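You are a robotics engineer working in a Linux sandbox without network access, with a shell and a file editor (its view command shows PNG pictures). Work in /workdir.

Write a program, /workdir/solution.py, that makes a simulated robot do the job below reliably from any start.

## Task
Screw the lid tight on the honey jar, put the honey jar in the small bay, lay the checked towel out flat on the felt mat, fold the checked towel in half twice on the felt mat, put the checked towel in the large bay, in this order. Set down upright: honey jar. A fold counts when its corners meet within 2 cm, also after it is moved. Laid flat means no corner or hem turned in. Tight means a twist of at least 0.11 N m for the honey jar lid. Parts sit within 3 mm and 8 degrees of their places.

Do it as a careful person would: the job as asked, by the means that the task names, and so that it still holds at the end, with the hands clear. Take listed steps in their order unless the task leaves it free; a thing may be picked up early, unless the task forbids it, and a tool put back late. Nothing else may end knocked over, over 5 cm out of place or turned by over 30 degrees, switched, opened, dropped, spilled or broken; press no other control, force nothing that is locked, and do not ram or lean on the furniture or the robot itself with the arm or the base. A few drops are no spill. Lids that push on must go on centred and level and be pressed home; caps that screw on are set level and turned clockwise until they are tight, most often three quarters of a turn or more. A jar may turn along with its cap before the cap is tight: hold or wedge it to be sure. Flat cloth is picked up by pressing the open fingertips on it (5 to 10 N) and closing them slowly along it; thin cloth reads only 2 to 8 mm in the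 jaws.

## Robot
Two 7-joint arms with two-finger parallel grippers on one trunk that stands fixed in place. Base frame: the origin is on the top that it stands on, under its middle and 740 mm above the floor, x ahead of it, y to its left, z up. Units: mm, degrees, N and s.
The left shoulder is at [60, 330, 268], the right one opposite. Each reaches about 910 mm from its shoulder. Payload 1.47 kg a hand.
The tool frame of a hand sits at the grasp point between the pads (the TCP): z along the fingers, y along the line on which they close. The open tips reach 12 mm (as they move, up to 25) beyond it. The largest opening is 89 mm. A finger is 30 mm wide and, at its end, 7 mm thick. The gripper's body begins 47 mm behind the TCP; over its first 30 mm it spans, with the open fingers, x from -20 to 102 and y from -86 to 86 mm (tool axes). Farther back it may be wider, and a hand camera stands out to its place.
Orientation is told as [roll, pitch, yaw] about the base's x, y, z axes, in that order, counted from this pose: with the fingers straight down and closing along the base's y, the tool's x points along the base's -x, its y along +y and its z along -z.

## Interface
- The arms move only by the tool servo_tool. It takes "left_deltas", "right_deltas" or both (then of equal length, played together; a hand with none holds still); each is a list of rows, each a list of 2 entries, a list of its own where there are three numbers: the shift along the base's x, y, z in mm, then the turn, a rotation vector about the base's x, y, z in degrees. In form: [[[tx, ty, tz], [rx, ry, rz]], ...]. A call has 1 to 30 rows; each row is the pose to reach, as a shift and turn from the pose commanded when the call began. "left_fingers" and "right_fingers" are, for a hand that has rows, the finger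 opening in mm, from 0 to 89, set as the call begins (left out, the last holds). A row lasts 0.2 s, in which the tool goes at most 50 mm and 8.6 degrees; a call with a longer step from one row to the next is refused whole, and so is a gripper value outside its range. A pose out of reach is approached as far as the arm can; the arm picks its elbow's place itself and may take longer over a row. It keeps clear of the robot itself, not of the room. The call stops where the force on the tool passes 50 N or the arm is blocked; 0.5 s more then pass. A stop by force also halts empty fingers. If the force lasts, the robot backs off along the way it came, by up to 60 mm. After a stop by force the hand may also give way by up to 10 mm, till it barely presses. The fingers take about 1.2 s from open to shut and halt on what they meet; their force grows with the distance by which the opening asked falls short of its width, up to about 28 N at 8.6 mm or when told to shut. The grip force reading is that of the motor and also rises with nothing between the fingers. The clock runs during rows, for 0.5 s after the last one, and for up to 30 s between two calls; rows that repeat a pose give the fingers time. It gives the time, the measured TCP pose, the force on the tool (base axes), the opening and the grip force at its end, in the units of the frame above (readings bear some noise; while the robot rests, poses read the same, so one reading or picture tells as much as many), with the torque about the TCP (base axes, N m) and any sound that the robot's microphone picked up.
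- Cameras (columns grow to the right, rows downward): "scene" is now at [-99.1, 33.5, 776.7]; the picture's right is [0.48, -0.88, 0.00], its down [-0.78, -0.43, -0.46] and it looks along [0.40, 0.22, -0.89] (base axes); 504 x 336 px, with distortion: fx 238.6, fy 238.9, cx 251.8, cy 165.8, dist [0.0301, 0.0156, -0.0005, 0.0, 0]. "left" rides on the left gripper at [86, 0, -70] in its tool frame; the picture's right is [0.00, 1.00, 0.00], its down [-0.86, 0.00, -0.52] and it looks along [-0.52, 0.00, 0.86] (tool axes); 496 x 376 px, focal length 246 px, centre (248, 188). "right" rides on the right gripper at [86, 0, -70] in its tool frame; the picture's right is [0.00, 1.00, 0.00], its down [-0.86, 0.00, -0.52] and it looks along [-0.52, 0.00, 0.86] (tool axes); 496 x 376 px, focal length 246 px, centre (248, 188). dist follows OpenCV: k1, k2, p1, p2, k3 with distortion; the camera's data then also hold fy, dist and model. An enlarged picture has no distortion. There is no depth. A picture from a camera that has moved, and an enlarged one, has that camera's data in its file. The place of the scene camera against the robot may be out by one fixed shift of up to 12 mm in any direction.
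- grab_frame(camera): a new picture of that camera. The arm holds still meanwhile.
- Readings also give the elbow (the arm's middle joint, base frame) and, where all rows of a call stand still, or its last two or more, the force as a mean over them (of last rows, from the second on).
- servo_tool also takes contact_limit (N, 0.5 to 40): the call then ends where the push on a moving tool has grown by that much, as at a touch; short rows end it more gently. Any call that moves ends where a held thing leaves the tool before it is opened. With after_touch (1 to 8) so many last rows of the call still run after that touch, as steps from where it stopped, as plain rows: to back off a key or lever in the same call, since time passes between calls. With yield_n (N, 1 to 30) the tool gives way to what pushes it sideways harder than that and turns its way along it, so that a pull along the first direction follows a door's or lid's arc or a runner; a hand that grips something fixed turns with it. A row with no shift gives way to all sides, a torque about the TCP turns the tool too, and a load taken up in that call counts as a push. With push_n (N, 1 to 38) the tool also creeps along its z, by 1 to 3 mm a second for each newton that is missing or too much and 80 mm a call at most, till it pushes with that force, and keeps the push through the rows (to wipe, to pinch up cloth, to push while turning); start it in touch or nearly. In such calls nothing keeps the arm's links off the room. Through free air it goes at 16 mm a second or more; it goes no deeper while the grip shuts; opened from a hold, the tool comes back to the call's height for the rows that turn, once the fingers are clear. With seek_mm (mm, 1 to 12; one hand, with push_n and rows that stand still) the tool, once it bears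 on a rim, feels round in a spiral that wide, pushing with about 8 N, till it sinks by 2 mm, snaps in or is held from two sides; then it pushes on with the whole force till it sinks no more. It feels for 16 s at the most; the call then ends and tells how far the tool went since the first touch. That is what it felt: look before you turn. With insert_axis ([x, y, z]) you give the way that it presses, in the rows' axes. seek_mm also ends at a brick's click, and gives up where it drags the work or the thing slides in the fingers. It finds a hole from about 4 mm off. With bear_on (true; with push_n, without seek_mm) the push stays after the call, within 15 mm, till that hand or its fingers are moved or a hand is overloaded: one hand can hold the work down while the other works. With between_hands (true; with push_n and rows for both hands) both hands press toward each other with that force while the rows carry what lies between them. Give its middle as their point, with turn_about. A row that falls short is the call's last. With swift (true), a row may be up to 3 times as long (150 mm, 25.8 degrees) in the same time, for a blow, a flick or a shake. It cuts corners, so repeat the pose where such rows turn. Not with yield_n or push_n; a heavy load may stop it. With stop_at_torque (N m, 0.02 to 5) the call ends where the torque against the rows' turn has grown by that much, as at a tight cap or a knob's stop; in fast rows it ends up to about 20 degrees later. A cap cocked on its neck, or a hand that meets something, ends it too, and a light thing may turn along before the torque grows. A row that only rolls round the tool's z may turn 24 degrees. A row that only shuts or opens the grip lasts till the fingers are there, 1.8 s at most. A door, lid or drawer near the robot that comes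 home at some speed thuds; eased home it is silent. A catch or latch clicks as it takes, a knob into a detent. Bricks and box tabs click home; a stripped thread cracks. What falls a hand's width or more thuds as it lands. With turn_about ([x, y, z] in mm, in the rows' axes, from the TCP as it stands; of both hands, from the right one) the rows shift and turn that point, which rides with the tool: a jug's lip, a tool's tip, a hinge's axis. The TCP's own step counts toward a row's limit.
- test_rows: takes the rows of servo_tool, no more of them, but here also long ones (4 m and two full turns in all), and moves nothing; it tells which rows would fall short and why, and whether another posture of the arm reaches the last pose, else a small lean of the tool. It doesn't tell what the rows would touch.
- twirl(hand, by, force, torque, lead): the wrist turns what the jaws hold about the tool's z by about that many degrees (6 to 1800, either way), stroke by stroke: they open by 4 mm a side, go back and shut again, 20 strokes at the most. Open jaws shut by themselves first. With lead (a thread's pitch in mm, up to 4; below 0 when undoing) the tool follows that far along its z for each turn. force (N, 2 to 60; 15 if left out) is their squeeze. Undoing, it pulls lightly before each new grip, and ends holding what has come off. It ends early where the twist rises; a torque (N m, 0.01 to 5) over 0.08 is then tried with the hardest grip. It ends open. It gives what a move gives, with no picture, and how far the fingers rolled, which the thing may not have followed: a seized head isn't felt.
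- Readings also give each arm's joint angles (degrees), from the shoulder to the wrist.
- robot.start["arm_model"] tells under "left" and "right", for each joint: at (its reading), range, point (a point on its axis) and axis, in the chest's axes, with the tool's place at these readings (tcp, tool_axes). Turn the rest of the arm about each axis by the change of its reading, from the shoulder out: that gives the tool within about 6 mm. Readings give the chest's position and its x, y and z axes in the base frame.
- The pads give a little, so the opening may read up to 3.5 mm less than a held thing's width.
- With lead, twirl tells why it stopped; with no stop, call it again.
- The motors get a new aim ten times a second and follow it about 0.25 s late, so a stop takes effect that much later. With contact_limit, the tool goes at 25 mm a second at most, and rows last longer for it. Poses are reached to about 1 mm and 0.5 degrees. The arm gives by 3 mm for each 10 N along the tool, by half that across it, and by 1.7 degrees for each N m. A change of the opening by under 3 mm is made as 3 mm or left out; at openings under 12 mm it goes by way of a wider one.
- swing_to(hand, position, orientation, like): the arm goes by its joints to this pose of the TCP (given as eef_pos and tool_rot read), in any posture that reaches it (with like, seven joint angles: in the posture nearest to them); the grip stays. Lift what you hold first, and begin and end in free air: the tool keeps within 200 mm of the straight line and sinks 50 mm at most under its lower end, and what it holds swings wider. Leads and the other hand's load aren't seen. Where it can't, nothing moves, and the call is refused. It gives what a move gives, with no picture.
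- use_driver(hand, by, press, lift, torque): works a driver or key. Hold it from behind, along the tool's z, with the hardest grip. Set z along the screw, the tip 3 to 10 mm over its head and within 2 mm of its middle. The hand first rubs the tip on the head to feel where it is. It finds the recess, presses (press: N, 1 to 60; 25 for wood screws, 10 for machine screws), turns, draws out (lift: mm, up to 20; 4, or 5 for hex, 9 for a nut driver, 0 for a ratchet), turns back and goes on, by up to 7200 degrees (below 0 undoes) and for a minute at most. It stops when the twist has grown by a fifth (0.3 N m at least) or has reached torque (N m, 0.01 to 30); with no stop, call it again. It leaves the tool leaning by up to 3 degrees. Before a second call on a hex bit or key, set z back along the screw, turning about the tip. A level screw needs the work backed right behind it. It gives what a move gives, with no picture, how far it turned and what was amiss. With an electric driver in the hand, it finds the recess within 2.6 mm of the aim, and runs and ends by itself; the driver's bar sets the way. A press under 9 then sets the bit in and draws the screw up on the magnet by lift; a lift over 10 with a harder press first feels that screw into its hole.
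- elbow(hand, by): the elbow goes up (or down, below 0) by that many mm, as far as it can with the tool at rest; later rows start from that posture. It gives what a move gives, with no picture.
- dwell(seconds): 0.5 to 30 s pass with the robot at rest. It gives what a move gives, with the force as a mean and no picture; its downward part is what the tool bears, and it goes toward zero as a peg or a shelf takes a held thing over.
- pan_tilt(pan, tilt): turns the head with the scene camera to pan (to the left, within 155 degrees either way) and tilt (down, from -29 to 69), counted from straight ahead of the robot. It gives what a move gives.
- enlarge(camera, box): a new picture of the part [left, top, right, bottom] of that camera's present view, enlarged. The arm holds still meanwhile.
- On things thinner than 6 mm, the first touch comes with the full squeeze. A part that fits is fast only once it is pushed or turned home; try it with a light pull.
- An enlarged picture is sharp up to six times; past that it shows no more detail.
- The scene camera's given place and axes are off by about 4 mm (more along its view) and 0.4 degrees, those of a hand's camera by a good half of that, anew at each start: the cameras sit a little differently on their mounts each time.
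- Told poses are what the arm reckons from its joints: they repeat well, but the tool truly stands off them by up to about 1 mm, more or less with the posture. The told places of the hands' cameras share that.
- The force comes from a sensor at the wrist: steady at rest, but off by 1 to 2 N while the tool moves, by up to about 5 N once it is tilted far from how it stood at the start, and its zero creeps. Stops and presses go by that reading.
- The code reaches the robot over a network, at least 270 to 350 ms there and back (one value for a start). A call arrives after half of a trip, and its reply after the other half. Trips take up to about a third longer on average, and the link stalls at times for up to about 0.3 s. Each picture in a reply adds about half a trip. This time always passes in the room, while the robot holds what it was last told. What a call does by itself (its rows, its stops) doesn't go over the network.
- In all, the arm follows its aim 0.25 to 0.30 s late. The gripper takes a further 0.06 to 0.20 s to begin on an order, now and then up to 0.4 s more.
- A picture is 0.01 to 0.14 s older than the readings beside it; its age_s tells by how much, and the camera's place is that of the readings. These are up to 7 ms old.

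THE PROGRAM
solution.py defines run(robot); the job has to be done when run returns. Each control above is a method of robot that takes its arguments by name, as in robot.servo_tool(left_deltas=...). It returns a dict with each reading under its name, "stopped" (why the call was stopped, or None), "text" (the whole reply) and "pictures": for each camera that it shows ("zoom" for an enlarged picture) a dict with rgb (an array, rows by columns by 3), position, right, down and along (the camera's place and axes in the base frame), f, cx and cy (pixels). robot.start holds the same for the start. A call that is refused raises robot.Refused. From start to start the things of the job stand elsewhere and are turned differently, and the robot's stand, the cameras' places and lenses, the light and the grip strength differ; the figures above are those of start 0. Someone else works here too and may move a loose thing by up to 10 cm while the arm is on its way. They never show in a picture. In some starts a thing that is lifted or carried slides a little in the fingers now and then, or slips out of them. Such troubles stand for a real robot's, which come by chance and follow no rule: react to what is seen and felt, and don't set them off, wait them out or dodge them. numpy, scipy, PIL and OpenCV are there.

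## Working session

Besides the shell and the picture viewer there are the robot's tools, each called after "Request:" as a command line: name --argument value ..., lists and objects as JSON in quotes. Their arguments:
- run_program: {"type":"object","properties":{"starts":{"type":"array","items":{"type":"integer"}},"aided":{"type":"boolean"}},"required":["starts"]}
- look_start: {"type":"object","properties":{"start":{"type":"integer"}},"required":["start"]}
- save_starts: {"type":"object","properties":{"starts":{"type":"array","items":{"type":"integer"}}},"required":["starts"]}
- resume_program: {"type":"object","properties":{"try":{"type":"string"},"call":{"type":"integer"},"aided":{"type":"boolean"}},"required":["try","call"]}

Start 0 reads:
time: 0.0
left_eef_pos: [394.5, 402.2, 279.9]
left_tool_rot: [0.0, 0.0, 0.0]
left_force: [0.0, 0.0, 0.0]
left_ft_torque: [0.0, 0.0, 0.0]
left_gripper_width: 88.7
left_grasp_force: 0.0
left_joint angles: [-40.2, -29.2, 23.0, 133.4, 11.3, 74.1, 157.0]
left_elbow: [-4.0, 249.1, 547.0]
right_eef_pos: [525.4, -11.2, 303.0]
right_tool_rot: [-0.1, -0.2, -0.1]
right_force: [0.0, 0.0, 0.0]
right_ft_torque: [0.0, 0.0, 0.0]
right_gripper_width: 88.7
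right_grasp_force: 0.1
right_joint angles: [14.4, 18.6, 24.9, 82.6, -8.1, 80.4, -140.4]
right_elbow: [189.0, -274.1, 529.9]
chest position: [-0.2, -0.0, 267.8]
chest axes: [[1.0, 0.0, 0.0], [0.0, 1.0, 0.0], [0.0, 0.0, 1.0]]
head pan, tilt: [28.8, 62.8]
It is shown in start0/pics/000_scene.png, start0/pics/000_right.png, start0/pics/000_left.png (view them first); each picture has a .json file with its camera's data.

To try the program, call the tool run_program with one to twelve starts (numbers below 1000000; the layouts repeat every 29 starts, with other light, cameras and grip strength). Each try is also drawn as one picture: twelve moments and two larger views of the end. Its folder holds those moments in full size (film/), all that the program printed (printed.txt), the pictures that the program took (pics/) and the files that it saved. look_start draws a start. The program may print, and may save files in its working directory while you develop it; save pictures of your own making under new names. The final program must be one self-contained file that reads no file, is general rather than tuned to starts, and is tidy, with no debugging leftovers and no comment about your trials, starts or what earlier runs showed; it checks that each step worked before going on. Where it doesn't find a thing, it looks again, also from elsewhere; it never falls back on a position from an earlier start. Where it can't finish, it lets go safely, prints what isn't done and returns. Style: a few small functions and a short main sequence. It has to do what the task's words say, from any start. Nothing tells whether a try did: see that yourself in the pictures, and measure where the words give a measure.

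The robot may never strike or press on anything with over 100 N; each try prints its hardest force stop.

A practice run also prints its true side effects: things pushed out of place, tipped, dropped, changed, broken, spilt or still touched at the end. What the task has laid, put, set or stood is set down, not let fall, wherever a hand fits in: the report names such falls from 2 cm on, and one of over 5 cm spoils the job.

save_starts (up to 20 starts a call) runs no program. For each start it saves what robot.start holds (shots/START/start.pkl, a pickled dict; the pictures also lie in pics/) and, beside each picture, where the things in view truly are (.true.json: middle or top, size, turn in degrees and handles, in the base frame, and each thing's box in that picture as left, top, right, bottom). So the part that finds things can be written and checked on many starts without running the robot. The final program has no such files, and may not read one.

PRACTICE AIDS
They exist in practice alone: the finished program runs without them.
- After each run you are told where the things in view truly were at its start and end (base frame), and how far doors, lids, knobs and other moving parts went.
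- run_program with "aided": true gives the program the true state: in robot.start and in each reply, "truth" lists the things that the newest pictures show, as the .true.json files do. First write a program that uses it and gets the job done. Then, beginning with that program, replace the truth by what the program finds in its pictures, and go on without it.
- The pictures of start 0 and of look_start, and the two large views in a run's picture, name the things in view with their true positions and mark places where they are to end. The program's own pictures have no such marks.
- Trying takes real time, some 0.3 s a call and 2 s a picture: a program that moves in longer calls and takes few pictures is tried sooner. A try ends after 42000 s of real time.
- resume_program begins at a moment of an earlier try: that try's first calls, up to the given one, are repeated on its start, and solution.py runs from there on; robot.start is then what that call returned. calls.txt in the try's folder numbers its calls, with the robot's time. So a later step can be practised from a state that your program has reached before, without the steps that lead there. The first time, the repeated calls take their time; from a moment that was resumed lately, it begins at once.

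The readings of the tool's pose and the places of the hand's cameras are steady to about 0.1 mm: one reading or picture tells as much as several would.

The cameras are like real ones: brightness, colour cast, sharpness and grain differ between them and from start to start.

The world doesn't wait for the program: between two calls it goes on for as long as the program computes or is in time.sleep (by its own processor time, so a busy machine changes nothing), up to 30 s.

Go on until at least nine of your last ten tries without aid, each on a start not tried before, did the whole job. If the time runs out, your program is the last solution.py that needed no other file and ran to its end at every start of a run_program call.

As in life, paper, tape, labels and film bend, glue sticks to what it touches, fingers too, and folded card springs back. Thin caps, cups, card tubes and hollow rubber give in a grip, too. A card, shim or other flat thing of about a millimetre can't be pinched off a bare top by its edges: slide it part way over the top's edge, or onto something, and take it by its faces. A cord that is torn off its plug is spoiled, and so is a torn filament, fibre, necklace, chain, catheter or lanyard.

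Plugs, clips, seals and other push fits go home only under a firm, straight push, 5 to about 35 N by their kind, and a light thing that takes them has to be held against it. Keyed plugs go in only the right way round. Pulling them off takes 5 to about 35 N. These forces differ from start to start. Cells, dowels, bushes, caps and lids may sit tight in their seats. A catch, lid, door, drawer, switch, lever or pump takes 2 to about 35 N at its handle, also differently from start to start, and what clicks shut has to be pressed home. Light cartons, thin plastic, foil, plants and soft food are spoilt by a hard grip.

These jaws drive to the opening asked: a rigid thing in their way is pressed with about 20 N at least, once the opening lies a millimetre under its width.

```bash
cd /workdir; ls -laR . | head -50; cat start0/pics/*.json; nproc; free -g; python3 -V
```

```text
.:
total 16
drwxr-xr-x  4 agent agent 4096 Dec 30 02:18 .
drwxr-xr-x 22 root  root  4096 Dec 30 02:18 ..
drwxr-xr-x  2 agent agent 4096 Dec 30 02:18 pics
drwxr-xr-x  3 agent agent 4096 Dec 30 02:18 start0

./pics:
total 8
drwxr-xr-x 2 agent agent 4096 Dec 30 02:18 .
drwxr-xr-x 4 agent agent 4096 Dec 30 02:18 ..

./start0:
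total 12
drwxr-xr-x 3 agent agent 4096 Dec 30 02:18 .
drwxr-xr-x 4 agent agent 4096 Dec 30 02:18 ..
drwxr-xr-x 2 agent agent 4096 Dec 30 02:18 pics

./start0/pics:
total 772
drwxr-xr-x 2 agent agent   4096 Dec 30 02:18 .
drwxr-xr-x 3 agent agent   4096 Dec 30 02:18 ..
-rw-r--r-- 1 agent agent    191 Jan  1  1970 000_left.json
-rw-r--r-- 1 agent agent 261992 Jan  1  1970 000_left.png
-rw-r--r-- 1 agent agent    194 Jan  1  1970 000_right.json
-rw-r--r-- 1 agent agent 244223 Jan  1  1970 000_right.png
-rw-r--r-- 1 agent agent    268 Jan  1  1970 000_scene.json
-rw-r--r-- 1 agent agent 258486 Jan  1  1970 000_scene.png
{"position": [308.8, 402.3, 350.7], "right": [0.0002, 1.0, 0.0024], "down": [0.8562, -0.0014, 0.5165], "along": [0.5165, 0.002, -0.8562], "f": 246.5, "cx": 248.0, "cy": 188.0, "age_s": 0.038}{"position": [439.1, -11.1, 373.0], "right": [0.0014, 1.0, -0.0008], "down": [0.8538, -0.0009, 0.5206], "along": [0.5206, -0.0014, -0.8538], "f": 246.5, "cx": 248.0, "cy": 188.0, "age_s": 0.044}{"position": [-99.1, 33.5, 776.7], "right": [0.4814, -0.8765, 0.0], "down": [-0.7793, -0.428, -0.4576], "along": [0.4011, 0.2203, -0.8891], "f": 238.6, "cx": 251.8, "cy": 165.8, "fy": 238.9, "dist": [0.0301, 0.0156, -0.0005, 0.0, 0], "model": "radial", "age_s": 0.031}2
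               total        used        free      shared  buff/cache   available
Mem:               3           0           3           0           0           3
Swap:              0           0           0
Python 3.13.15
```

View /workdir/start0/pics/000_scene.png

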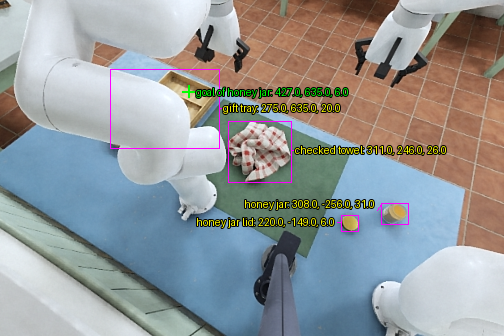

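View /workdir/start0/pics/000_right.png

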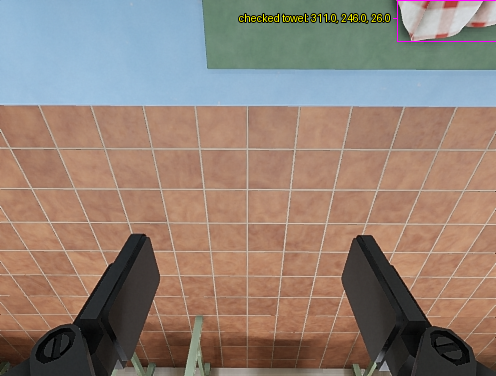

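View /workdir/start0/pics/000_left.png

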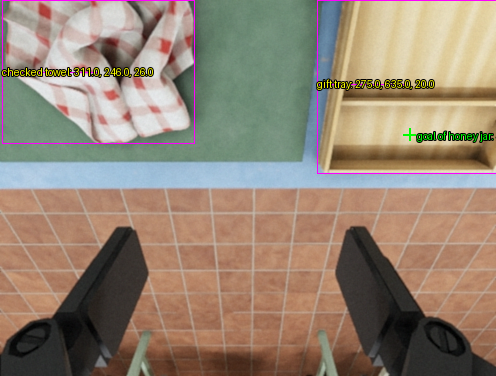

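Request:
save_starts --starts '[0,1,2,3,4,5,6,7,8,9,10,11,12,13,14,15,16,17,18,19]'

```text
shots/0: start.pkl, pics/000_scene.true.json, pics/000_right.true.json, pics/000_left.true.json
shots/1: start.pkl, pics/000_scene.true.json, pics/000_right.true.json, pics/000_left.true.json
shots/2: start.pkl, pics/000_scene.true.json, pics/000_right.true.json, pics/000_left.true.json
shots/3: start.pkl, pics/000_scene.true.json, pics/000_right.true.json, pics/000_left.true.json
shots/4: start.pkl, pics/000_scene.true.json, pics/000_right.true.json, pics/000_left.true.json
shots/5: start.pkl, pics/000_scene.true.json, pics/000_right.true.json, pics/000_left.true.json
shots/6: start.pkl, pics/000_scene.true.json, pics/000_right.true.json, pics/000_left.true.json
shots/7: start.pkl, pics/000_scene.true.json, pics/000_right.true.json, pics/000_left.true.json
shots/8: start.pkl, pics/000_scene.true.json, pics/000_right.true.json, pics/000_left.true.json
shots/9: start.pkl, pics/000_scene.true.json, pics/000_right.true.json, pics/000_left.true.json
shots/10: start.pkl, pics/000_scene.true.json, pics/000_right.true.json, pics/000_left.true.json
shots/11: start.pkl, pics/000_scene.true.json, pics/000_right.true.json, pics/000_left.true.json
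shots/12: start.pkl, pics/000_scene.true.json, pics/000_right.true.json, pics/000_left.true.json
shots/13: start.pkl, pics/000_scene.true.json, pics/000_right.true.json, pics/000_left.true.json
shots/14: start.pkl, pics/000_scene.true.json, pics/000_right.true.json, pics/000_left.true.json
shots/15: start.pkl, pics/000_scene.true.json, pics/000_right.true.json, pics/000_left.true.json
shots/16: start.pkl, pics/000_scene.true.json, pics/000_right.true.json, pics/000_left.true.json
shots/17: start.pkl, pics/000_scene.true.json, pics/000_right.true.json, pics/000_left.true.json
shots/18: start.pkl, pics/000_scene.true.json, pics/000_right.true.json, pics/000_left.true.json
shots/19: start.pkl, pics/000_scene.true.json, pics/000_right.true.json, pics/000_left.true.json
```

Request:
look_start --start 1

```text
time: 0.0
left_eef_pos: [420.7, 353.4, 283.5]
left_tool_rot: [0.0, 0.0, 0.0]
left_force: [0.0, 0.0, 0.0]
left_ft_torque: [0.0, 0.0, 0.0]
left_gripper_width: 88.9
left_grasp_force: 0.1
left_joint angles: [71.2, -48.5, -53.7, 127.2, -37.2, 87.2, -148.8]
left_elbow: [36.0, 531.9, 485.9]
right_eef_pos: [485.5, -90.1, 319.0]
right_tool_rot: [0.0, 0.0, -0.1]
right_force: [0.0, 0.0, 0.0]
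right_ft_torque: [0.0, 0.0, 0.0]
right_gripper_width: 88.9
right_grasp_force: 0.0
right_joint angles: [23.2, 1.7, 6.3, 99.9, -0.2, 78.3, -150.4]
right_elbow: [114.1, -301.1, 559.1]
chest position: [0.1, -0.2, 268.1]
chest axes: [[1.0, 0.0, 0.0], [0.0, 1.0, 0.0], [0.0, 0.0, 1.0]]
head pan, tilt: [22.7, 65.6]
pictures: runs/002_start1/pics/000_scene.png, runs/002_start1/pics/000_right.png, runs/002_start1/pics/000_left.png
```

Request:
save_starts --starts '[20,21,22,23,24,25,26,27,28,29,30,31,32,33,34,35,36,37,38,39]'

```text
shots/20: start.pkl, pics/000_scene.true.json, pics/000_right.true.json, pics/000_left.true.json
shots/21: start.pkl, pics/000_scene.true.json, pics/000_right.true.json, pics/000_left.true.json
shots/22: start.pkl, pics/000_scene.true.json, pics/000_right.true.json, pics/000_left.true.json
shots/23: start.pkl, pics/000_scene.true.json, pics/000_right.true.json, pics/000_left.true.json
shots/24: start.pkl, pics/000_scene.true.json, pics/000_right.true.json, pics/000_left.true.json
shots/25: start.pkl, pics/000_scene.true.json, pics/000_right.true.json, pics/000_left.true.json
shots/26: start.pkl, pics/000_scene.true.json, pics/000_right.true.json, pics/000_left.true.json
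shots/27: start.pkl, pics/000_scene.true.json, pics/000_right.true.json, pics/000_left.true.json
shots/28: start.pkl, pics/000_scene.true.json, pics/000_right.true.json, pics/000_left.true.json
shots/29: start.pkl, pics/000_scene.true.json, pics/000_right.true.json, pics/000_left.true.json
shots/30: start.pkl, pics/000_scene.true.json, pics/000_right.true.json, pics/000_left.true.json
shots/31: start.pkl, pics/000_scene.true.json, pics/000_right.true.json, pics/000_left.true.json
shots/32: start.pkl, pics/000_scene.true.json, pics/000_right.true.json, pics/000_left.true.json
shots/33: start.pkl, pics/000_scene.true.json, pics/000_right.true.json, pics/000_left.true.json
shots/34: start.pkl, pics/000_scene.true.json, pics/000_right.true.json, pics/000_left.true.json
shots/35: start.pkl, pics/000_scene.true.json, pics/000_right.true.json, pics/000_left.true.json
shots/36: start.pkl, pics/000_scene.true.json, pics/000_right.true.json, pics/000_left.true.json
shots/37: start.pkl, pics/000_scene.true.json, pics/000_right.true.json, pics/000_left.true.json
shots/38: start.pkl, pics/000_scene.true.json, pics/000_right.true.json, pics/000_left.true.json
shots/39: start.pkl, pics/000_scene.true.json, pics/000_right.true.json, pics/000_left.true.json
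```

```bash
cd /workdir; ls -R shots/0 runs; for f in shots/0/pics/*.true.json; do echo $f; cat $f; echo; done; python3 -c "
import pickle, numpy as np
d=pickle.load(open('shots/0/start.pkl','rb'))
for k,v in d.items():
    if k=='pictures':
        for c,p in v.items(): print(c,{a:(b if a!='rgb' else b.shape) for a,b in p.items()})
    else: print(k,repr(v))
"; pip list 2>/dev/null; which gcc g++ cc clang
```

```text
runs:
002_start1

runs/002_start1:
pics

runs/002_start1/pics:
000_left.json
000_left.png
000_right.json
000_right.png
000_scene.json
000_scene.png

shots/0:
pics
start.pkl

shots/0/pics:
000_left.json
000_left.png
000_left.true.json
000_right.json
000_right.png
000_right.true.json
000_scene.json
000_scene.png
000_scene.true.json
shots/0/pics/000_left.true.json
{"time_s": 0.0, "things": [{"name": "honey jar", "centre": [308.0, -256.0, 31.0], "size": [52.0, 51.0, 62.0], "yaw": 144.0, "tilt": 0, "foot_top_z": [0.0, 62.0]}, {"name": "honey jar lid", "centre": [220.0, -149.0, 6.0], "size": [49.0, 49.0, 12.0], "yaw": -164.0, "tilt": 0, "foot_top_z": [0.0, 12.0]}, {"name": "small bay", "top": [427.0, 635.0, 6.0], "size": [232.0, 84.0], "yaw": 90.0}, {"name": "checked towel", "centre": [311.0, 246.0, 26.0], "corners": [[279.0, 342.0, 39.0], [180.0, 213.0, 10.0], [338.0, 117.0, 19.0], [415.0, 323.0, 17.0]], "top_z": 84.0, "own_corners": [[180.0, 213.0, 10.0], [265.0, 282.0, 4.0], [422.0, 248.0, 7.0], [371.0, 202.0, 22.0]], "lies_open": 0.28, "box": [2, 0, 194, 143]}, {"name": "felt mat", "top": [265.0, 210.0, 3.0], "size": [550.0, 410.0], "yaw": 90.0}, {"name": "gift tray", "centre": [275.0, 635.0, 20.0], "size": [244.0, 400.0, 40.0], "yaw": -90.0, "tilt": 0, "foot_top_z": [0.0, 40.0], "box": [317, 0, 496, 173]}]}
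shots/0/pics/000_right.true.json
{"time_s": 0.0, "things": [{"name": "honey jar", "centre": [308.0, -256.0, 31.0], "size": [52.0, 51.0, 62.0], "yaw": 144.0, "tilt": 0, "foot_top_z": [0.0, 62.0]}, {"name": "honey jar lid", "centre": [220.0, -149.0, 6.0], "size": [49.0, 49.0, 12.0], "yaw": -164.0, "tilt": 0, "foot_top_z": [0.0, 12.0]}, {"name": "small bay", "top": [427.0, 635.0, 6.0], "size": [232.0, 84.0], "yaw": 90.0}, {"name": "checked towel", "centre": [311.0, 246.0, 26.0], "corners": [[279.0, 342.0, 39.0], [180.0, 213.0, 10.0], [338.0, 117.0, 19.0], [415.0, 323.0, 17.0]], "top_z": 84.0, "own_corners": [[180.0, 213.0, 10.0], [265.0, 282.0, 4.0], [422.0, 248.0, 7.0], [371.0, 202.0, 22.0]], "lies_open": 0.28, "box": [397, 0, 496, 41]}, {"name": "felt mat", "top": [265.0, 210.0, 3.0], "size": [550.0, 410.0], "yaw": 90.0}, {"name": "gift tray", "centre": [275.0, 635.0, 20.0], "size": [244.0, 400.0, 40.0], "yaw": -90.0, "tilt": 0, "foot_top_z": [0.0, 40.0]}]}
shots/0/pics/000_scene.true.json
{"time_s": 0.0, "things": [{"name": "honey jar", "centre": [308.0, -256.0, 31.0], "size": [52.0, 51.0, 62.0], "yaw": 144.0, "tilt": 0, "foot_top_z": [0.0, 62.0], "box": [381, 203, 408, 224]}, {"name": "honey jar lid", "centre": [220.0, -149.0, 6.0], "size": [49.0, 49.0, 12.0], "yaw": -164.0, "tilt": 0, "foot_top_z": [0.0, 12.0], "box": [341, 215, 358, 231]}, {"name": "small bay", "top": [427.0, 635.0, 6.0], "size": [232.0, 84.0], "yaw": 90.0}, {"name": "checked towel", "centre": [311.0, 246.0, 26.0], "corners": [[279.0, 342.0, 39.0], [180.0, 213.0, 10.0], [338.0, 117.0, 19.0], [415.0, 323.0, 17.0]], "top_z": 84.0, "own_corners": [[180.0, 213.0, 10.0], [265.0, 282.0, 4.0], [422.0, 248.0, 7.0], [371.0, 202.0, 22.0]], "lies_open": 0.28, "box": [228, 121, 291, 182]}, {"name": "felt mat", "top":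 [265.0, 210.0, 3.0], "size": [550.0, 410.0], "yaw": 90.0}, {"name": "gift tray", "centre": [275.0, 635.0, 20.0], "size": [244.0, 400.0, 40.0], "yaw": -90.0, "tilt": 0, "foot_top_z": [0.0, 40.0], "box": [110, 69, 219, 148]}]}
stopped None
text 'time: 0.0\nleft_eef_pos: [394.5, 402.2, 279.9]\nleft_tool_rot: [0.0, 0.0, 0.0]\nleft_force: [0.0, 0.0, 0.0]\nleft_ft_torque: [0.0, 0.0, 0.0]\nleft_gripper_width: 88.7\nleft_grasp_force: 0.0\nleft_joint angles: [-40.2, -29.2, 23.0, 133.4, 11.3, 74.1, 157.0]\nleft_elbow: [-4.0, 249.1, 547.0]\nright_eef_pos: [525.4, -11.2, 303.0]\nright_tool_rot: [-0.1, -0.2, -0.1]\nright_force: [0.0, 0.0, 0.0]\nright_ft_torque: [0.0, 0.0, 0.0]\nright_gripper_width: 88.7\nright_grasp_force: 0.1\nright_joint angles: [14.4, 18.6, 24.9, 82.6, -8.1, 80.4, -140.4]\nright_elbow: [189.0, -274.1, 529.9]\nchest position: [-0.2, -0.0, 267.8]\nchest axes: [[1.0, 0.0, 0.0], [0.0, 1.0, 0.0], [0.0, 0.0, 1.0]]\nhead pan, tilt: [28.8, 62.8]'
time 0.0
left_eef_pos [394.5, 402.2, 279.9]
left_tool_rot [0.0, 0.0, 0.0]
left_force [0.0, 0.0, 0.0]
left_ft_torque [0.0, 0.0, 0.0]
left_gripper_width 88.7
left_grasp_force 0.0
left_joint angles [-40.2, -29.2, 23.0, 133.4, 11.3, 74.1, 157.0]
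left_elbow [-4.0, 249.1, 547.0]
right_eef_pos [525.4, -11.2, 303.0]
right_tool_rot [-0.1, -0.2, -0.1]
right_force [0.0, 0.0, 0.0]
right_ft_torque [0.0, 0.0, 0.0]
right_gripper_width 88.7
right_grasp_force 0.1
right_joint angles [14.4, 18.6, 24.9, 82.6, -8.1, 80.4, -140.4]
right_elbow [189.0, -274.1, 529.9]
chest position [-0.2, -0.0, 267.8]
chest axes [[1.0, 0.0, 0.0], [0.0, 1.0, 0.0], [0.0, 0.0, 1.0]]
head pan, tilt [28.8, 62.8]
scene {'position': array([-99.1,  33.5, 776.7]), 'right': array([ 0.4814, -0.8765,  0.    ]), 'down': array([-0.7793, -0.428 , -0.4576]), 'along': array([ 0.4011,  0.2203, -0.8891]), 'f': 238.6, 'cx': 251.8, 'cy': 165.8, 'fy': 238.9, 'dist': array([ 0.0301,  0.0156, -0.0005,  0.    ,  0.    ]), 'model': 'radial', 'age_s': 0.031, 'rgb': (336, 504, 3)}
right {'position': array([439.1, -11.1, 373. ]), 'right': array([ 1.4e-03,  1.0e+00, -8.0e-04]), 'down': array([ 0.8538, -0.0009,  0.5206]), 'along': array([ 0.5206, -0.0014, -0.8538]), 'f': 246.5, 'cx': 248.0, 'cy': 188.0, 'age_s': 0.044, 'rgb': (376, 496, 3)}
left {'position': array([308.8, 402.3, 350.7]), 'right': array([2.0e-04, 1.0e+00, 2.4e-03]), 'down': array([ 0.8562, -0.0014,  0.5165]), 'along': array([ 0.5165,  0.002 , -0.8562]), 'f': 246.5, 'cx': 248.0, 'cy': 188.0, 'age_s': 0.038, 'rgb': (376, 496, 3)}
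arm_model {'left': {'at': [-40.17, -29.17, 22.96, 133.4, 11.34, 74.13, 156.95], 'range': [[-175.0, 175.0], [-116.0, 118.0], [-175.0, 175.0], [-3.0, 181.0], [-175.0, 175.0], [-95.0, 178.0], [-175.0, 175.0]], 'point': [[60.0, 330.0, 0.0], [60.0, 330.0, 0.0], [-49.1, 237.9, 255.9], [-3.6, 249.5, 279.4], [324.6, 372.4, 258.7], [324.6, 372.4, 258.7], [394.5, 402.2, 161.7]], 'axis': [[0.0, 0.0, -1.0], [-0.6451, 0.7641, 0.0], [0.3724, 0.3144, -0.8732], [-0.3337, 0.9233, 0.1901], [-0.8851, -0.3763, 0.2739], [-0.391, 0.9204, 0.001], [0.0008, -0.0008, 1.0]], 'slides': [False, False, False, False, False, False, False], 'tcp': [394.4, 402.3, 11.9], 'tool_axes': [[-1.0, 0.0005, 0.0008], [0.0005, 1.0, 0.0008], [-0.0008, 0.0008, -1.0]]}, 'right': {'at': [14.44, 18.64, 24.94, 82.59, -8.1, 80.41, -140.35], 'range': [[-175.0, 175.0], [-116.0, 118.0], [-175.0, 175.0], [-3.0, 181.0], [-175.0, 175.0], [-95.0, 178.0], [-175.0, 175.0]], 'point': [[60.0, -330.0, 0.0], [60.0, -330.0, 0.0], [150.7, -306.6, 277.7], [188.8, -274.0, 262.5], [465.9, -59.1, 281.6], [465.9, -59.1, 281.6], [524.9, -10.9, 184.7]], 'axis': [[0.0, 0.0, 1.0], [-0.2494, 0.9684, 0.0], [0.3095, 0.0797, 0.9476], [-0.6131, 0.7785, 0.1347], [0.7607, 0.6277, -0.1652], [-0.637, 0.7709, -0.0043], [0.0038, -0.0024, -1.0]], 'slides': [False, False, False, False, False, False, False], 'tcp': [525.4, -11.3, 34.9], 'tool_axes': [[-1.0, 0.0014, -0.0038], [0.0014, 1.0, -0.0024], [0.0038, -0.0024, -1.0]]}}which: no gcc in (/usr/local/sbin:/usr/local/bin:/usr/sbin:/usr/bin:/sbin:/bin)
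which: no g++ in (/usr/local/sbin:/usr/local/bin:/usr/sbin:/usr/bin:/sbin:/bin)
which: no cc in (/usr/local/sbin:/usr/local/bin:/usr/sbin:/usr/bin:/sbin:/bin)
which: no clang in (/usr/local/sbin:/usr/local/bin:/usr/sbin:/usr/bin:/sbin:/bin)
```

```bash
cd /workdir; python3 -c "
import json,pickle,numpy as np
for s in range(40):
    t=json.load(open(f'shots/{s}/pics/000_scene.true.json'))['things']
    d={x['name']:x for x in t}
    st=pickle.load(open(f'shots/{s}/start.pkl','rb'))
    oth=[k for k in d if k not in ('honey jar','honey jar lid','small bay','checked towel','felt mat','gift tray')]
    g=lambda n,*k:[d[n].get(a) for a in k] if n in d else None
    print(s,'jar',g('honey jar','centre','size'),'lid',g('honey jar lid','centre','size'),'\n   bay',g('small bay','top','size','yaw'),'tray',g('gift tray','centre','size','yaw'),'mat',g('felt mat','top','size','yaw'),'\n   tow',g('checked towel','centre','top_z','lies_open','own_corners'),oth, st['left_eef_pos'],st['right_eef_pos'],st['head pan, tilt'])
"; python3 -c "
import sys,pkgutil
print(sorted(m.name for m in pkgutil.iter_modules() if 'site-packages' in str(m.module_finder)))
import cv2,scipy,numpy;print(cv2.__version__,scipy.__version__,numpy.__version__)"
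```

```text
0 jar [[308.0, -256.0, 31.0], [52.0, 51.0, 62.0]] lid [[220.0, -149.0, 6.0], [49.0, 49.0, 12.0]] 
   bay [[427.0, 635.0, 6.0], [232.0, 84.0], 90.0] tray [[275.0, 635.0, 20.0], [244.0, 400.0, 40.0], -90.0] mat [[265.0, 210.0, 3.0], [550.0, 410.0], 90.0] 
   tow [[311.0, 246.0, 26.0], 84.0, 0.28, [[180.0, 213.0, 10.0], [265.0, 282.0, 4.0], [422.0, 248.0, 7.0], [371.0, 202.0, 22.0]]] [] [394.5, 402.2, 279.9] [525.4, -11.2, 303.0] [28.8, 62.8]
1 jar [[455.0, -221.0, 31.0], [52.0, 51.0, 62.0]] lid [[311.0, -265.0, 6.0], [49.0, 49.0, 12.0]] 
   bay [[427.0, 535.0, 6.0], [232.0, 84.0], 90.0] tray [[275.0, 535.0, 20.0], [244.0, 400.0, 40.0], -90.0] mat [[265.0, 110.0, 3.0], [550.0, 410.0], 90.0] 
   tow [[233.0, 183.0, 25.0], 79.0, 0.28, [[122.0, 91.0, 6.0], [175.0, 202.0, 4.0], [320.0, 235.0, 4.0], [378.0, 124.0, 4.0]]] [] [420.7, 353.4, 283.5] [485.5, -90.1, 319.0] [22.7, 65.6]
2 jar [[203.0, -225.0, 31.0], [52.0, 51.0, 62.0]] lid [[373.0, -234.0, 6.0], [49.0, 49.0, 12.0]] 
   bay [[427.0, 535.0, 6.0], [232.0, 84.0], 90.0] tray [[275.0, 535.0, 20.0], [244.0, 400.0, 40.0], -90.0] mat [[265.0, 110.0, 3.0], [550.0, 410.0], 90.0] 
   tow [[244.0, 157.0, 24.0], 83.0, 0.27, [[109.0, 134.0, 12.0], [196.0, 207.0, 4.0], [356.0, 174.0, 4.0], [263.0, 82.0, 14.0]]] [] [442.7, 348.5, 307.1] [451.6, -101.5, 265.6] [20.3, 65.6]
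3 jar [[442.0, -174.0, 31.0], [52.0, 51.0, 62.0]] lid [[188.0, -174.0, 6.0], [49.0, 49.0, 12.0]] 
   bay [[477.0, 585.0, 6.0], [232.0, 84.0], 90.0] tray [[325.0, 585.0, 20.0], [244.0, 400.0, 40.0], -90.0] mat [[315.0, 160.0, 3.0], [550.0, 410.0], 90.0] 
   tow [[339.0, 221.0, 26.0], 74.0, 0.25, [[237.0, 115.0, 5.0], [281.0, 251.0, 4.0], [437.0, 284.0, 4.0], [399.0, 149.0, 22.0]]] ['large bay'] [368.0, 280.5, 315.6] [456.3, -74.6, 261.6] [27.8, 62.3]
4 jar [[177.0, -198.0, 31.0], [52.0, 51.0, 62.0]] lid [[354.0, -243.0, 6.0], [49.0, 49.0, 12.0]] 
   bay [[477.0, 585.0, 6.0], [232.0, 84.0], 90.0] tray [[325.0, 585.0, 20.0], [244.0, 400.0, 40.0], -90.0] mat [[315.0, 160.0, 3.0], [550.0, 410.0], 90.0] 
   tow [[368.0, 128.0, 25.0], 72.0, 0.25, [[231.0, 103.0, 11.0], [325.0, 172.0, 4.0], [457.0, 140.0, 4.0], [394.0, 41.0, 4.0]]] ['large bay'] [387.6, 435.3, 345.5] [523.3, -3.0, 306.9] [32.5, 67.5]
5 jar [[412.0, -234.0, 31.0], [52.0, 51.0, 62.0]] lid [[390.0, -146.0, 6.0], [49.0, 49.0, 12.0]] 
   bay [[477.0, 585.0, 6.0], [232.0, 84.0], 90.0] tray [[325.0, 585.0, 20.0], [244.0, 400.0, 40.0], -90.0] mat [[315.0, 160.0, 3.0], [550.0, 410.0], 90.0] 
   tow [[347.0, 233.0, 24.0], 73.0, 0.27, [[257.0, 125.0, 4.0], [292.0, 246.0, 4.0], [417.0, 311.0, 22.0], [489.0, 189.0, 4.0]]] ['large bay'] [348.4, 304.9, 345.2] [458.3, -64.6, 261.0] [24.8, 62.2]
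6 jar [[435.0, -250.0, 31.0], [52.0, 51.0, 62.0]] lid [[167.0, -214.0, 6.0], [49.0, 49.0, 12.0]] 
   bay [[477.0, 585.0, 6.0], [232.0, 84.0], 90.0] tray [[325.0, 585.0, 20.0], [244.0, 400.0, 40.0], -90.0] mat [[315.0, 160.0, 3.0], [550.0, 410.0], 90.0] 
   tow [[317.0, 205.0, 25.0], 76.0, 0.22, [[242.0, 91.0, 4.0], [272.0, 225.0, 4.0], [409.0, 278.0, 4.0], [403.0, 172.0, 4.0]]] ['large bay'] [402.6, 351.4, 313.6] [387.0, -58.4, 320.4] [21.8, 62.3]
7 jar [[369.0, -211.0, 31.0], [52.0, 51.0, 62.0]] lid [[178.0, -250.0, 6.0], [49.0, 49.0, 12.0]] 
   bay [[427.0, 535.0, 6.0], [232.0, 84.0], 90.0] tray [[275.0, 535.0, 20.0], [244.0, 400.0, 40.0], -90.0] mat [[265.0, 110.0, 3.0], [550.0, 410.0], 90.0] 
   tow [[274.0, 190.0, 26.0], 83.0, 0.26, [[141.0, 126.0, 8.0], [233.0, 227.0, 4.0], [380.0, 228.0, 4.0], [352.0, 51.0, 4.0]]] [] [363.7, 286.4, 327.5] [384.5, -74.1, 301.0] [20.8, 64.2]
8 jar [[231.0, -226.0, 31.0], [52.0, 51.0, 62.0]] lid [[335.0, -233.0, 6.0], [49.0, 49.0, 12.0]] 
   bay [[427.0, 535.0, 6.0], [232.0, 84.0], 90.0] tray [[275.0, 535.0, 20.0], [244.0, 400.0, 40.0], -90.0] mat [[265.0, 110.0, 3.0], [550.0, 410.0], 90.0] 
   tow [[236.0, 138.0, 24.0], 74.0, 0.26, [[106.0, 90.0, 8.0], [193.0, 174.0, 4.0], [348.0, 160.0, 12.0], [348.0, 46.0, 4.0]]] [] [377.6, 268.1, 325.3] [383.9, -75.5, 345.5] [28.7, 65.4]
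9 jar [[185.0, -224.0, 31.0], [52.0, 51.0, 62.0]] lid [[430.0, -226.0, 6.0], [49.0, 49.0, 12.0]] 
   bay [[477.0, 585.0, 6.0], [232.0, 84.0], 90.0] tray [[325.0, 585.0, 20.0], [244.0, 400.0, 40.0], -90.0] mat [[315.0, 160.0, 3.0], [550.0, 410.0], 90.0] 
   tow [[293.0, 192.0, 25.0], 78.0, 0.25, [[167.0, 142.0, 12.0], [238.0, 237.0, 4.0], [385.0, 206.0, 4.0], [381.0, 105.0, 4.0]]] ['large bay'] [390.8, 409.6, 295.2] [462.7, -11.4, 341.3] [26.8, 62.8]
10 jar [[233.0, -311.0, 31.0], [52.0, 51.0, 62.0]] lid [[242.0, -209.0, 6.0], [49.0, 49.0, 12.0]] 
   bay [[427.0, 535.0, 6.0], [232.0, 84.0], 90.0] tray None mat [[265.0, 110.0, 3.0], [550.0, 410.0], 90.0] 
   tow [[229.0, 156.0, 27.0], 89.0, 0.26, [[117.0, 96.0, 7.0], [178.0, 189.0, 4.0], [331.0, 215.0, 4.0], [274.0, 43.0, 16.0]]] ['large bay'] [335.2, 203.1, 346.7] [384.1, -75.1, 294.1] [20.3, 65.2]
11 jar [[330.0, -217.0, 31.0], [52.0, 51.0, 62.0]] lid [[196.0, -219.0, 6.0], [49.0, 49.0, 12.0]] 
   bay [[477.0, 585.0, 6.0], [232.0, 84.0], 90.0] tray [[325.0, 585.0, 20.0], [244.0, 400.0, 40.0], -90.0] mat [[315.0, 160.0, 3.0], [550.0, 410.0], 90.0] 
   tow [[283.0, 176.0, 27.0], 84.0, 0.23, [[164.0, 118.0, 7.0], [248.0, 214.0, 4.0], [392.0, 237.0, 4.0], [372.0, 94.0, 10.0]]] ['large bay'] [384.5, 349.9, 300.6] [388.5, -47.6, 294.2] [24.1, 62.4]
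12 jar [[387.0, -280.0, 31.0], [52.0, 51.0, 62.0]] lid [[132.0, -240.0, 6.0], [49.0, 49.0, 12.0]] 
   bay [[427.0, 535.0, 6.0], [232.0, 84.0], 90.0] tray [[275.0, 535.0, 20.0], [244.0, 400.0, 40.0], -90.0] mat [[265.0, 110.0, 3.0], [550.0, 410.0], 90.0] 
   tow [[300.0, 174.0, 24.0], 77.0, 0.25, [[185.0, 93.0, 4.0], [249.0, 198.0, 4.0], [415.0, 220.0, 8.0], [334.0, 136.0, 56.0]]] [] [483.1, 327.8, 277.0] [389.2, -45.0, 322.1] [20.1, 65.5]
13 jar [[424.0, -225.0, 31.0], [52.0, 51.0, 62.0]] lid [[230.0, -272.0, 6.0], [49.0, 49.0, 12.0]] 
   bay [[427.0, 535.0, 6.0], [232.0, 84.0], 90.0] tray [[275.0, 535.0, 20.0], [244.0, 400.0, 40.0], -90.0] mat [[265.0, 110.0, 3.0], [550.0, 410.0], 90.0] 
   tow [[312.0, 141.0, 23.0], 80.0, 0.27, [[181.0, 83.0, 4.0], [265.0, 184.0, 4.0], [417.0, 190.0, 4.0], [401.0, 28.0, 4.0]]] [] [397.2, 237.8, 299.0] [388.8, -45.9, 283.8] [20.5, 65.5]
14 jar [[337.0, -204.0, 31.0], [52.0, 51.0, 62.0]] lid [[251.0, -172.0, 6.0], [49.0, 49.0, 12.0]] 
   bay [[477.0, 585.0, 6.0], [232.0, 84.0], 90.0] tray None mat [[315.0, 160.0, 3.0], [550.0, 410.0], 90.0] 
   tow [[309.0, 118.0, 26.0], 81.0, 0.23, [[208.0, 29.0, 9.0], [258.0, 147.0, 4.0], [418.0, 187.0, 4.0], [393.0, 60.0, 4.0]]] ['large bay'] [361.3, 290.1, 351.0] [387.8, -55.8, 338.0] [21.6, 62.2]
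15 jar [[161.0, -212.0, 31.0], [52.0, 51.0, 62.0]] lid [[347.0, -220.0, 6.0], [49.0, 49.0, 12.0]] 
   bay [[477.0, 585.0, 6.0], [232.0, 84.0], 90.0] tray [[325.0, 585.0, 20.0], [244.0, 400.0, 40.0], -90.0] mat [[315.0, 160.0, 3.0], [550.0, 410.0], 90.0] 
   tow [[333.0, 252.0, 25.0], 85.0, 0.27, [[266.0, 152.0, 4.0], [282.0, 270.0, 4.0], [417.0, 322.0, 4.0], [446.0, 172.0, 4.0]]] ['large bay'] [357.9, 369.7, 320.1] [498.9, 15.9, 324.1] [23.8, 63.3]
16 jar [[323.0, -274.0, 31.0], [52.0, 51.0, 62.0]] lid [[96.0, -224.0, 6.0], [49.0, 49.0, 12.0]] 
   bay [[377.0, 535.0, 6.0], [232.0, 84.0], 90.0] tray [[225.0, 535.0, 20.0], [244.0, 400.0, 40.0], -90.0] mat [[215.0, 110.0, 3.0], [550.0, 410.0], 90.0] 
   tow [[185.0, 184.0, 26.0], 82.0, 0.21, [[104.0, 80.0, 5.0], [138.0, 209.0, 4.0], [267.0, 272.0, 4.0], [229.0, 126.0, 26.0]]] [] [355.8, 295.7, 322.2] [390.1, -40.0, 288.4] [15.0, 67.7]
17 jar [[342.0, -207.0, 31.0], [52.0, 51.0, 62.0]] lid [[232.0, -289.0, 6.0], [49.0, 49.0, 12.0]] 
   bay [[427.0, 535.0, 6.0], [232.0, 84.0], 90.0] tray [[275.0, 535.0, 20.0], [244.0, 400.0, 40.0], -90.0] mat [[265.0, 110.0, 3.0], [550.0, 410.0], 90.0] 
   tow [[267.0, 148.0, 25.0], 73.0, 0.22, [[173.0, 54.0, 4.0], [217.0, 191.0, 4.0], [365.0, 214.0, 4.0], [302.0, 73.0, 32.0]]] [] [379.3, 266.3, 318.6] [454.4, -90.5, 280.6] [18.1, 65.8]
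18 jar [[448.0, -187.0, 31.0], [52.0, 51.0, 62.0]] lid [[249.0, -250.0, 6.0], [49.0, 49.0, 12.0]] 
   bay [[477.0, 585.0, 6.0], [232.0, 84.0], 90.0] tray [[325.0, 585.0, 20.0], [244.0, 400.0, 40.0], -90.0] mat [[315.0, 160.0, 3.0], [550.0, 410.0], 90.0] 
   tow [[311.0, 220.0, 25.0], 76.0, 0.24, [[179.0, 170.0, 10.0], [264.0, 272.0, 4.0], [408.0, 222.0, 4.0], [378.0, 128.0, 4.0]]] ['large bay'] [439.9, 314.9, 280.8] [385.4, -70.4, 362.2] [21.5, 61.8]
19 jar [[324.0, -243.0, 31.0], [52.0, 51.0, 62.0]] lid [[142.0, -227.0, 6.0], [49.0, 49.0, 12.0]] 
   bay [[477.0, 585.0, 6.0], [232.0, 84.0], 90.0] tray [[325.0, 585.0, 20.0], [244.0, 400.0, 40.0], -90.0] mat [[315.0, 160.0, 3.0], [550.0, 410.0], 90.0] 
   tow [[305.0, 153.0, 26.0], 83.0, 0.26, [[180.0, 112.0, 5.0], [275.0, 180.0, 4.0], [417.0, 189.0, 4.0], [367.0, 44.0, 4.0]]] ['large bay'] [375.7, 375.8, 324.0] [386.6, -62.7, 299.0] [22.7, 63.7]
20 jar [[362.0, -256.0, 31.0], [52.0, 51.0, 62.0]] lid [[268.0, -283.0, 6.0], [49.0, 49.0, 12.0]] 
   bay [[477.0, 535.0, 6.0], [232.0, 84.0], 90.0] tray [[325.0, 535.0, 20.0], [244.0, 400.0, 40.0], -90.0] mat [[315.0, 110.0, 3.0], [550.0, 410.0], 90.0] 
   tow [[276.0, 119.0, 26.0], 83.0, 0.27, [[146.0, 82.0, 4.0], [232.0, 179.0, 4.0], [394.0, 146.0, 4.0], [351.0, 1.0, 4.0]]] ['large bay'] [389.5, 249.2, 333.9] [386.0, -64.7, 347.8] [17.2, 63.3]
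21 jar [[207.0, -347.0, 31.0], [52.0, 51.0, 62.0]] lid [[275.0, -238.0, 6.0], [49.0, 49.0, 12.0]] 
   bay [[377.0, 535.0, 6.0], [232.0, 84.0], 90.0] tray None mat [[215.0, 110.0, 3.0], [550.0, 410.0], 90.0] 
   tow [[206.0, 152.0, 23.0], 74.0, 0.27, [[110.0, 50.0, 4.0], [155.0, 179.0, 4.0], [289.0, 199.0, 4.0], [347.0, 95.0, 4.0]]] [] [398.4, 235.4, 301.1] [385.5, -69.5, 313.7] [15.5, 67.3]
22 jar [[299.0, -147.0, 31.0], [52.0, 51.0, 62.0]] lid [[187.0, -107.0, 6.0], [49.0, 49.0, 12.0]] 
   bay [[477.0, 685.0, 6.0], [232.0, 84.0], 90.0] tray [[325.0, 685.0, 20.0], [244.0, 400.0, 40.0], -90.0] mat None 
   tow [[308.0, 206.0, 26.0], 76.0, 0.25, [[177.0, 171.0, 6.0], [269.0, 247.0, 4.0], [426.0, 249.0, 6.0], [408.0, 105.0, 4.0]]] ['large bay'] [314.3, 431.4, 370.1] [462.6, 8.5, 343.5] [25.1, 60.9]
23 jar [[218.0, -140.0, 31.0], [52.0, 51.0, 62.0]] lid [[417.0, -165.0, 6.0], [49.0, 49.0, 12.0]] 
   bay [[427.0, 635.0, 6.0], [232.0, 84.0], 90.0] tray [[275.0, 635.0, 20.0], [244.0, 400.0, 40.0], -90.0] mat [[265.0, 210.0, 3.0], [550.0, 410.0], 90.0] 
   tow [[284.0, 294.0, 25.0], 77.0, 0.23, [[174.0, 213.0, 8.0], [255.0, 304.0, 4.0], [386.0, 359.0, 4.0], [337.0, 293.0, 28.0]]] [] [408.7, 462.7, 270.2] [389.7, 40.1, 309.6] [26.1, 63.8]
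24 jar [[316.0, -204.0, 31.0], [52.0, 51.0, 62.0]] lid [[239.0, -219.0, 6.0], [49.0, 49.0, 12.0]] 
   bay [[427.0, 585.0, 6.0], [232.0, 84.0], 90.0] tray [[275.0, 585.0, 20.0], [244.0, 400.0, 40.0], -90.0] mat [[265.0, 160.0, 3.0], [550.0, 410.0], 90.0] 
   tow [[306.0, 238.0, 27.0], 80.0, 0.22, [[186.0, 171.0, 8.0], [239.0, 290.0, 4.0], [403.0, 272.0, 4.0], [338.0, 232.0, 56.0]]] [] [391.0, 407.8, 343.2] [462.3, -13.6, 346.1] [25.4, 64.5]
25 jar [[333.0, -352.0, 31.0], [52.0, 51.0, 62.0]] lid [[227.0, -238.0, 6.0], [49.0, 49.0, 12.0]] 
   bay [[427.0, 535.0, 6.0], [232.0, 84.0], 90.0] tray [[275.0, 535.0, 20.0], [244.0, 400.0, 40.0], -90.0] mat [[265.0, 110.0, 3.0], [550.0, 410.0], 90.0] 
   tow [[286.0, 170.0, 24.0], 76.0, 0.25, [[180.0, 77.0, 9.0], [230.0, 193.0, 4.0], [362.0, 233.0, 4.0], [427.0, 144.0, 4.0]]] [] [456.2, 231.9, 275.5] [369.6, -129.8, 345.1] [17.6, 65.6]
26 jar [[386.0, -314.0, 31.0], [52.0, 51.0, 62.0]] lid [[141.0, -236.0, 6.0], [49.0, 49.0, 12.0]] 
   bay [[427.0, 535.0, 6.0], [232.0, 84.0], 90.0] tray [[275.0, 535.0, 20.0], [244.0, 400.0, 40.0], -90.0] mat None 
   tow [[227.0, 121.0, 25.0], 76.0, 0.23, [[112.0, 42.0, 4.0], [176.0, 149.0, 4.0], [328.0, 190.0, 4.0], [277.0, 121.0, 39.0]]] [] [475.4, 330.8, 283.8] [447.8, -117.1, 282.1] [15.2, 65.9]
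27 jar [[133.0, -249.0, 31.0], [52.0, 51.0, 62.0]] lid [[255.0, -190.0, 6.0], [49.0, 49.0, 12.0]] 
   bay [[477.0, 585.0, 6.0], [232.0, 84.0], 90.0] tray [[325.0, 585.0, 20.0], [244.0, 400.0, 40.0], -90.0] mat [[315.0, 160.0, 3.0], [550.0, 410.0], 90.0] 
   tow [[371.0, 226.0, 23.0], 78.0, 0.29, [[299.0, 95.0, 4.0], [307.0, 245.0, 4.0], [454.0, 269.0, 4.0], [518.0, 165.0, 4.0]]] [] [415.9, 382.1, 276.4] [496.8, -32.0, 268.0] [23.1, 63.7]
28 jar [[389.0, -268.0, 31.0], [52.0, 51.0, 62.0]] lid [[239.0, -265.0, 6.0], [49.0, 49.0, 12.0]] 
   bay [[427.0, 535.0, 6.0], [232.0, 84.0], 90.0] tray [[275.0, 535.0, 20.0], [244.0, 400.0, 40.0], -90.0] mat [[265.0, 110.0, 3.0], [550.0, 410.0], 90.0] 
   tow [[328.0, 83.0, 24.0], 86.0, 0.29, [[207.0, 16.0, 5.0], [275.0, 119.0, 4.0], [426.0, 153.0, 4.0], [447.0, -5.0, 4.0]]] [] [367.0, 282.0, 362.2] [386.8, -61.7, 319.0] [21.9, 65.3]
29 jar [[308.0, -256.0, 31.0], [52.0, 51.0, 62.0]] lid [[220.0, -149.0, 6.0], [49.0, 49.0, 12.0]] 
   bay [[427.0, 635.0, 6.0], [232.0, 84.0], 90.0] tray [[275.0, 635.0, 20.0], [244.0, 400.0, 40.0], -90.0] mat [[265.0, 210.0, 3.0], [550.0, 410.0], 90.0] 
   tow [[311.0, 246.0, 26.0], 84.0, 0.28, [[180.0, 213.0, 10.0], [265.0, 282.0, 4.0], [422.0, 248.0, 7.0], [371.0, 202.0, 22.0]]] [] [372.9, 461.1, 329.2] [462.6, -17.2, 277.5] [25.0, 64.2]
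30 jar [[455.0, -221.0, 31.0], [52.0, 51.0, 62.0]] lid [[311.0, -265.0, 6.0], [49.0, 49.0, 12.0]] 
   bay [[427.0, 535.0, 6.0], [232.0, 84.0], 90.0] tray None mat [[265.0, 110.0, 3.0], [550.0, 410.0], 90.0] 
   tow [[233.0, 183.0, 25.0], 79.0, 0.28, [[122.0, 91.0, 6.0], [175.0, 202.0, 4.0], [320.0, 235.0, 4.0], [378.0, 124.0, 4.0]]] ['large bay'] [326.7, 216.1, 369.8] [384.5, -75.0, 320.6] [26.8, 65.9]
31 jar [[203.0, -225.0, 31.0], [52.0, 51.0, 62.0]] lid [[373.0, -234.0, 6.0], [49.0, 49.0, 12.0]] 
   bay [[427.0, 535.0, 6.0], [232.0, 84.0], 90.0] tray [[275.0, 535.0, 20.0], [244.0, 400.0, 40.0], -90.0] mat [[265.0, 110.0, 3.0], [550.0, 410.0], 90.0] 
   tow [[244.0, 157.0, 24.0], 83.0, 0.27, [[109.0, 134.0, 12.0], [196.0, 207.0, 4.0], [356.0, 174.0, 4.0], [263.0, 82.0, 14.0]]] [] [381.0, 262.0, 348.6] [458.8, -61.0, 273.0] [29.2, 66.6]
32 jar [[442.0, -174.0, 31.0], [52.0, 51.0, 62.0]] lid [[188.0, -174.0, 6.0], [49.0, 49.0, 12.0]] 
   bay [[477.0, 585.0, 6.0], [232.0, 84.0], 90.0] tray [[325.0, 585.0, 20.0], [244.0, 400.0, 40.0], -90.0] mat [[315.0, 160.0, 3.0], [550.0, 410.0], 90.0] 
   tow [[339.0, 221.0, 26.0], 74.0, 0.25, [[237.0, 115.0, 5.0], [281.0, 251.0, 4.0], [437.0, 284.0, 4.0], [399.0, 149.0, 22.0]]] [] [474.7, 460.4, 326.8] [458.5, -61.5, 273.6] [25.9, 62.3]
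33 jar [[177.0, -198.0, 31.0], [52.0, 51.0, 62.0]] lid [[354.0, -243.0, 6.0], [49.0, 49.0, 12.0]] 
   bay [[477.0, 585.0, 6.0], [232.0, 84.0], 90.0] tray None mat [[315.0, 160.0, 3.0], [550.0, 410.0], 90.0] 
   tow [[368.0, 128.0, 25.0], 72.0, 0.25, [[231.0, 103.0, 11.0], [325.0, 172.0, 4.0], [457.0, 140.0, 4.0], [394.0, 41.0, 4.0]]] ['large bay'] [391.0, 307.0, 370.6] [461.7, -28.6, 343.5] [20.0, 62.0]
34 jar [[412.0, -234.0, 31.0], [52.0, 51.0, 62.0]] lid [[390.0, -146.0, 6.0], [49.0, 49.0, 12.0]] 
   bay [[477.0, 585.0, 6.0], [232.0, 84.0], 90.0] tray [[325.0, 585.0, 20.0], [244.0, 400.0, 40.0], -90.0] mat [[315.0, 160.0, 3.0], [550.0, 410.0], 90.0] 
   tow [[347.0, 233.0, 24.0], 73.0, 0.27, [[257.0, 125.0, 4.0], [292.0, 246.0, 4.0], [417.0, 311.0, 22.0], [489.0, 189.0, 4.0]]] ['large bay'] [351.6, 301.2, 331.7] [386.3, -66.0, 349.5] [24.0, 62.4]
35 jar [[435.0, -250.0, 31.0], [52.0, 51.0, 62.0]] lid [[167.0, -214.0, 6.0], [49.0, 49.0, 12.0]] 
   bay [[477.0, 585.0, 6.0], [232.0, 84.0], 90.0] tray None mat [[315.0, 160.0, 3.0], [550.0, 410.0], 90.0] 
   tow [[317.0, 205.0, 25.0], 76.0, 0.22, [[242.0, 91.0, 4.0], [272.0, 225.0, 4.0], [409.0, 278.0, 4.0], [403.0, 172.0, 4.0]]] ['large bay'] [378.4, 266.2, 347.5] [452.0, -100.3, 284.1] [20.6, 62.1]
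36 jar [[369.0, -211.0, 31.0], [52.0, 51.0, 62.0]] lid [[178.0, -250.0, 6.0], [49.0, 49.0, 12.0]] 
   bay [[427.0, 535.0, 6.0], [232.0, 84.0], 90.0] tray [[275.0, 535.0, 20.0], [244.0, 400.0, 40.0], -90.0] mat [[265.0, 110.0, 3.0], [550.0, 410.0], 90.0] 
   tow [[274.0, 190.0, 26.0], 83.0, 0.26, [[141.0, 126.0, 8.0], [233.0, 227.0, 4.0], [380.0, 228.0, 4.0], [352.0, 51.0, 4.0]]] [] [392.7, 244.4, 283.9] [448.9, -111.7, 280.6] [16.0, 66.1]
37 jar [[231.0, -226.0, 31.0], [52.0, 51.0, 62.0]] lid [[335.0, -233.0, 6.0], [49.0, 49.0, 12.0]] 
   bay [[427.0, 535.0, 6.0], [232.0, 84.0], 90.0] tray [[275.0, 535.0, 20.0], [244.0, 400.0, 40.0], -90.0] mat [[265.0, 110.0, 3.0], [550.0, 410.0], 90.0] 
   tow [[236.0, 138.0, 24.0], 74.0, 0.26, [[106.0, 90.0, 8.0], [193.0, 174.0, 4.0], [348.0, 160.0, 12.0], [348.0, 46.0, 4.0]]] ['large bay'] [350.5, 302.2, 370.3] [390.0, -38.6, 312.3] [18.5, 65.6]
38 jar [[185.0, -224.0, 31.0], [52.0, 51.0, 62.0]] lid [[430.0, -226.0, 6.0], [49.0, 49.0, 12.0]] 
   bay [[477.0, 585.0, 6.0], [232.0, 84.0], 90.0] tray [[325.0, 585.0, 20.0], [244.0, 400.0, 40.0], -90.0] mat [[315.0, 160.0, 3.0], [550.0, 410.0], 90.0] 
   tow [[293.0, 192.0, 25.0], 78.0, 0.25, [[167.0, 142.0, 12.0], [238.0, 237.0, 4.0], [385.0, 206.0, 4.0], [381.0, 105.0, 4.0]]] ['large bay'] [356.8, 294.8, 341.2] [389.7, -39.1, 313.0] [21.9, 62.1]
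39 jar [[233.0, -311.0, 31.0], [52.0, 51.0, 62.0]] lid [[242.0, -209.0, 6.0], [49.0, 49.0, 12.0]] 
   bay [[427.0, 535.0, 6.0], [232.0, 84.0], 90.0] tray None mat [[265.0, 110.0, 3.0], [550.0, 410.0], 90.0] 
   tow [[229.0, 156.0, 27.0], 89.0, 0.26, [[117.0, 96.0, 7.0], [178.0, 189.0, 4.0], [331.0, 215.0, 4.0], [274.0, 43.0, 16.0]]] [] [344.5, 186.6, 354.9] [384.3, -75.0, 356.3] [19.1, 65.5]
['OpenGL', 'PIL', 'absl', 'etils', 'fsspec', 'glfw', 'importlib_resources', 'mujoco', 'numpy', 'scipy', 'typing_extensions', 'zipp']
4.12.0 1.16.1 2.3.5
```

```bash
cd /workdir; mkdir -p tmp; python3 -c "
from PIL import Image
for k in range(3):
    ims=[Image.open(f'shots/{s}/pics/000_scene.png') for s in range(k*12,k*12+12)]
    W,H=504,336
    m=Image.new('RGB',(W*4,H*3))
    for i,im in enumerate(ims): m.paste(im,((i%4)*W,(i//4)*H))
    m.save(f'tmp/mont{k}.png')
"
```

```text
(no output)
```

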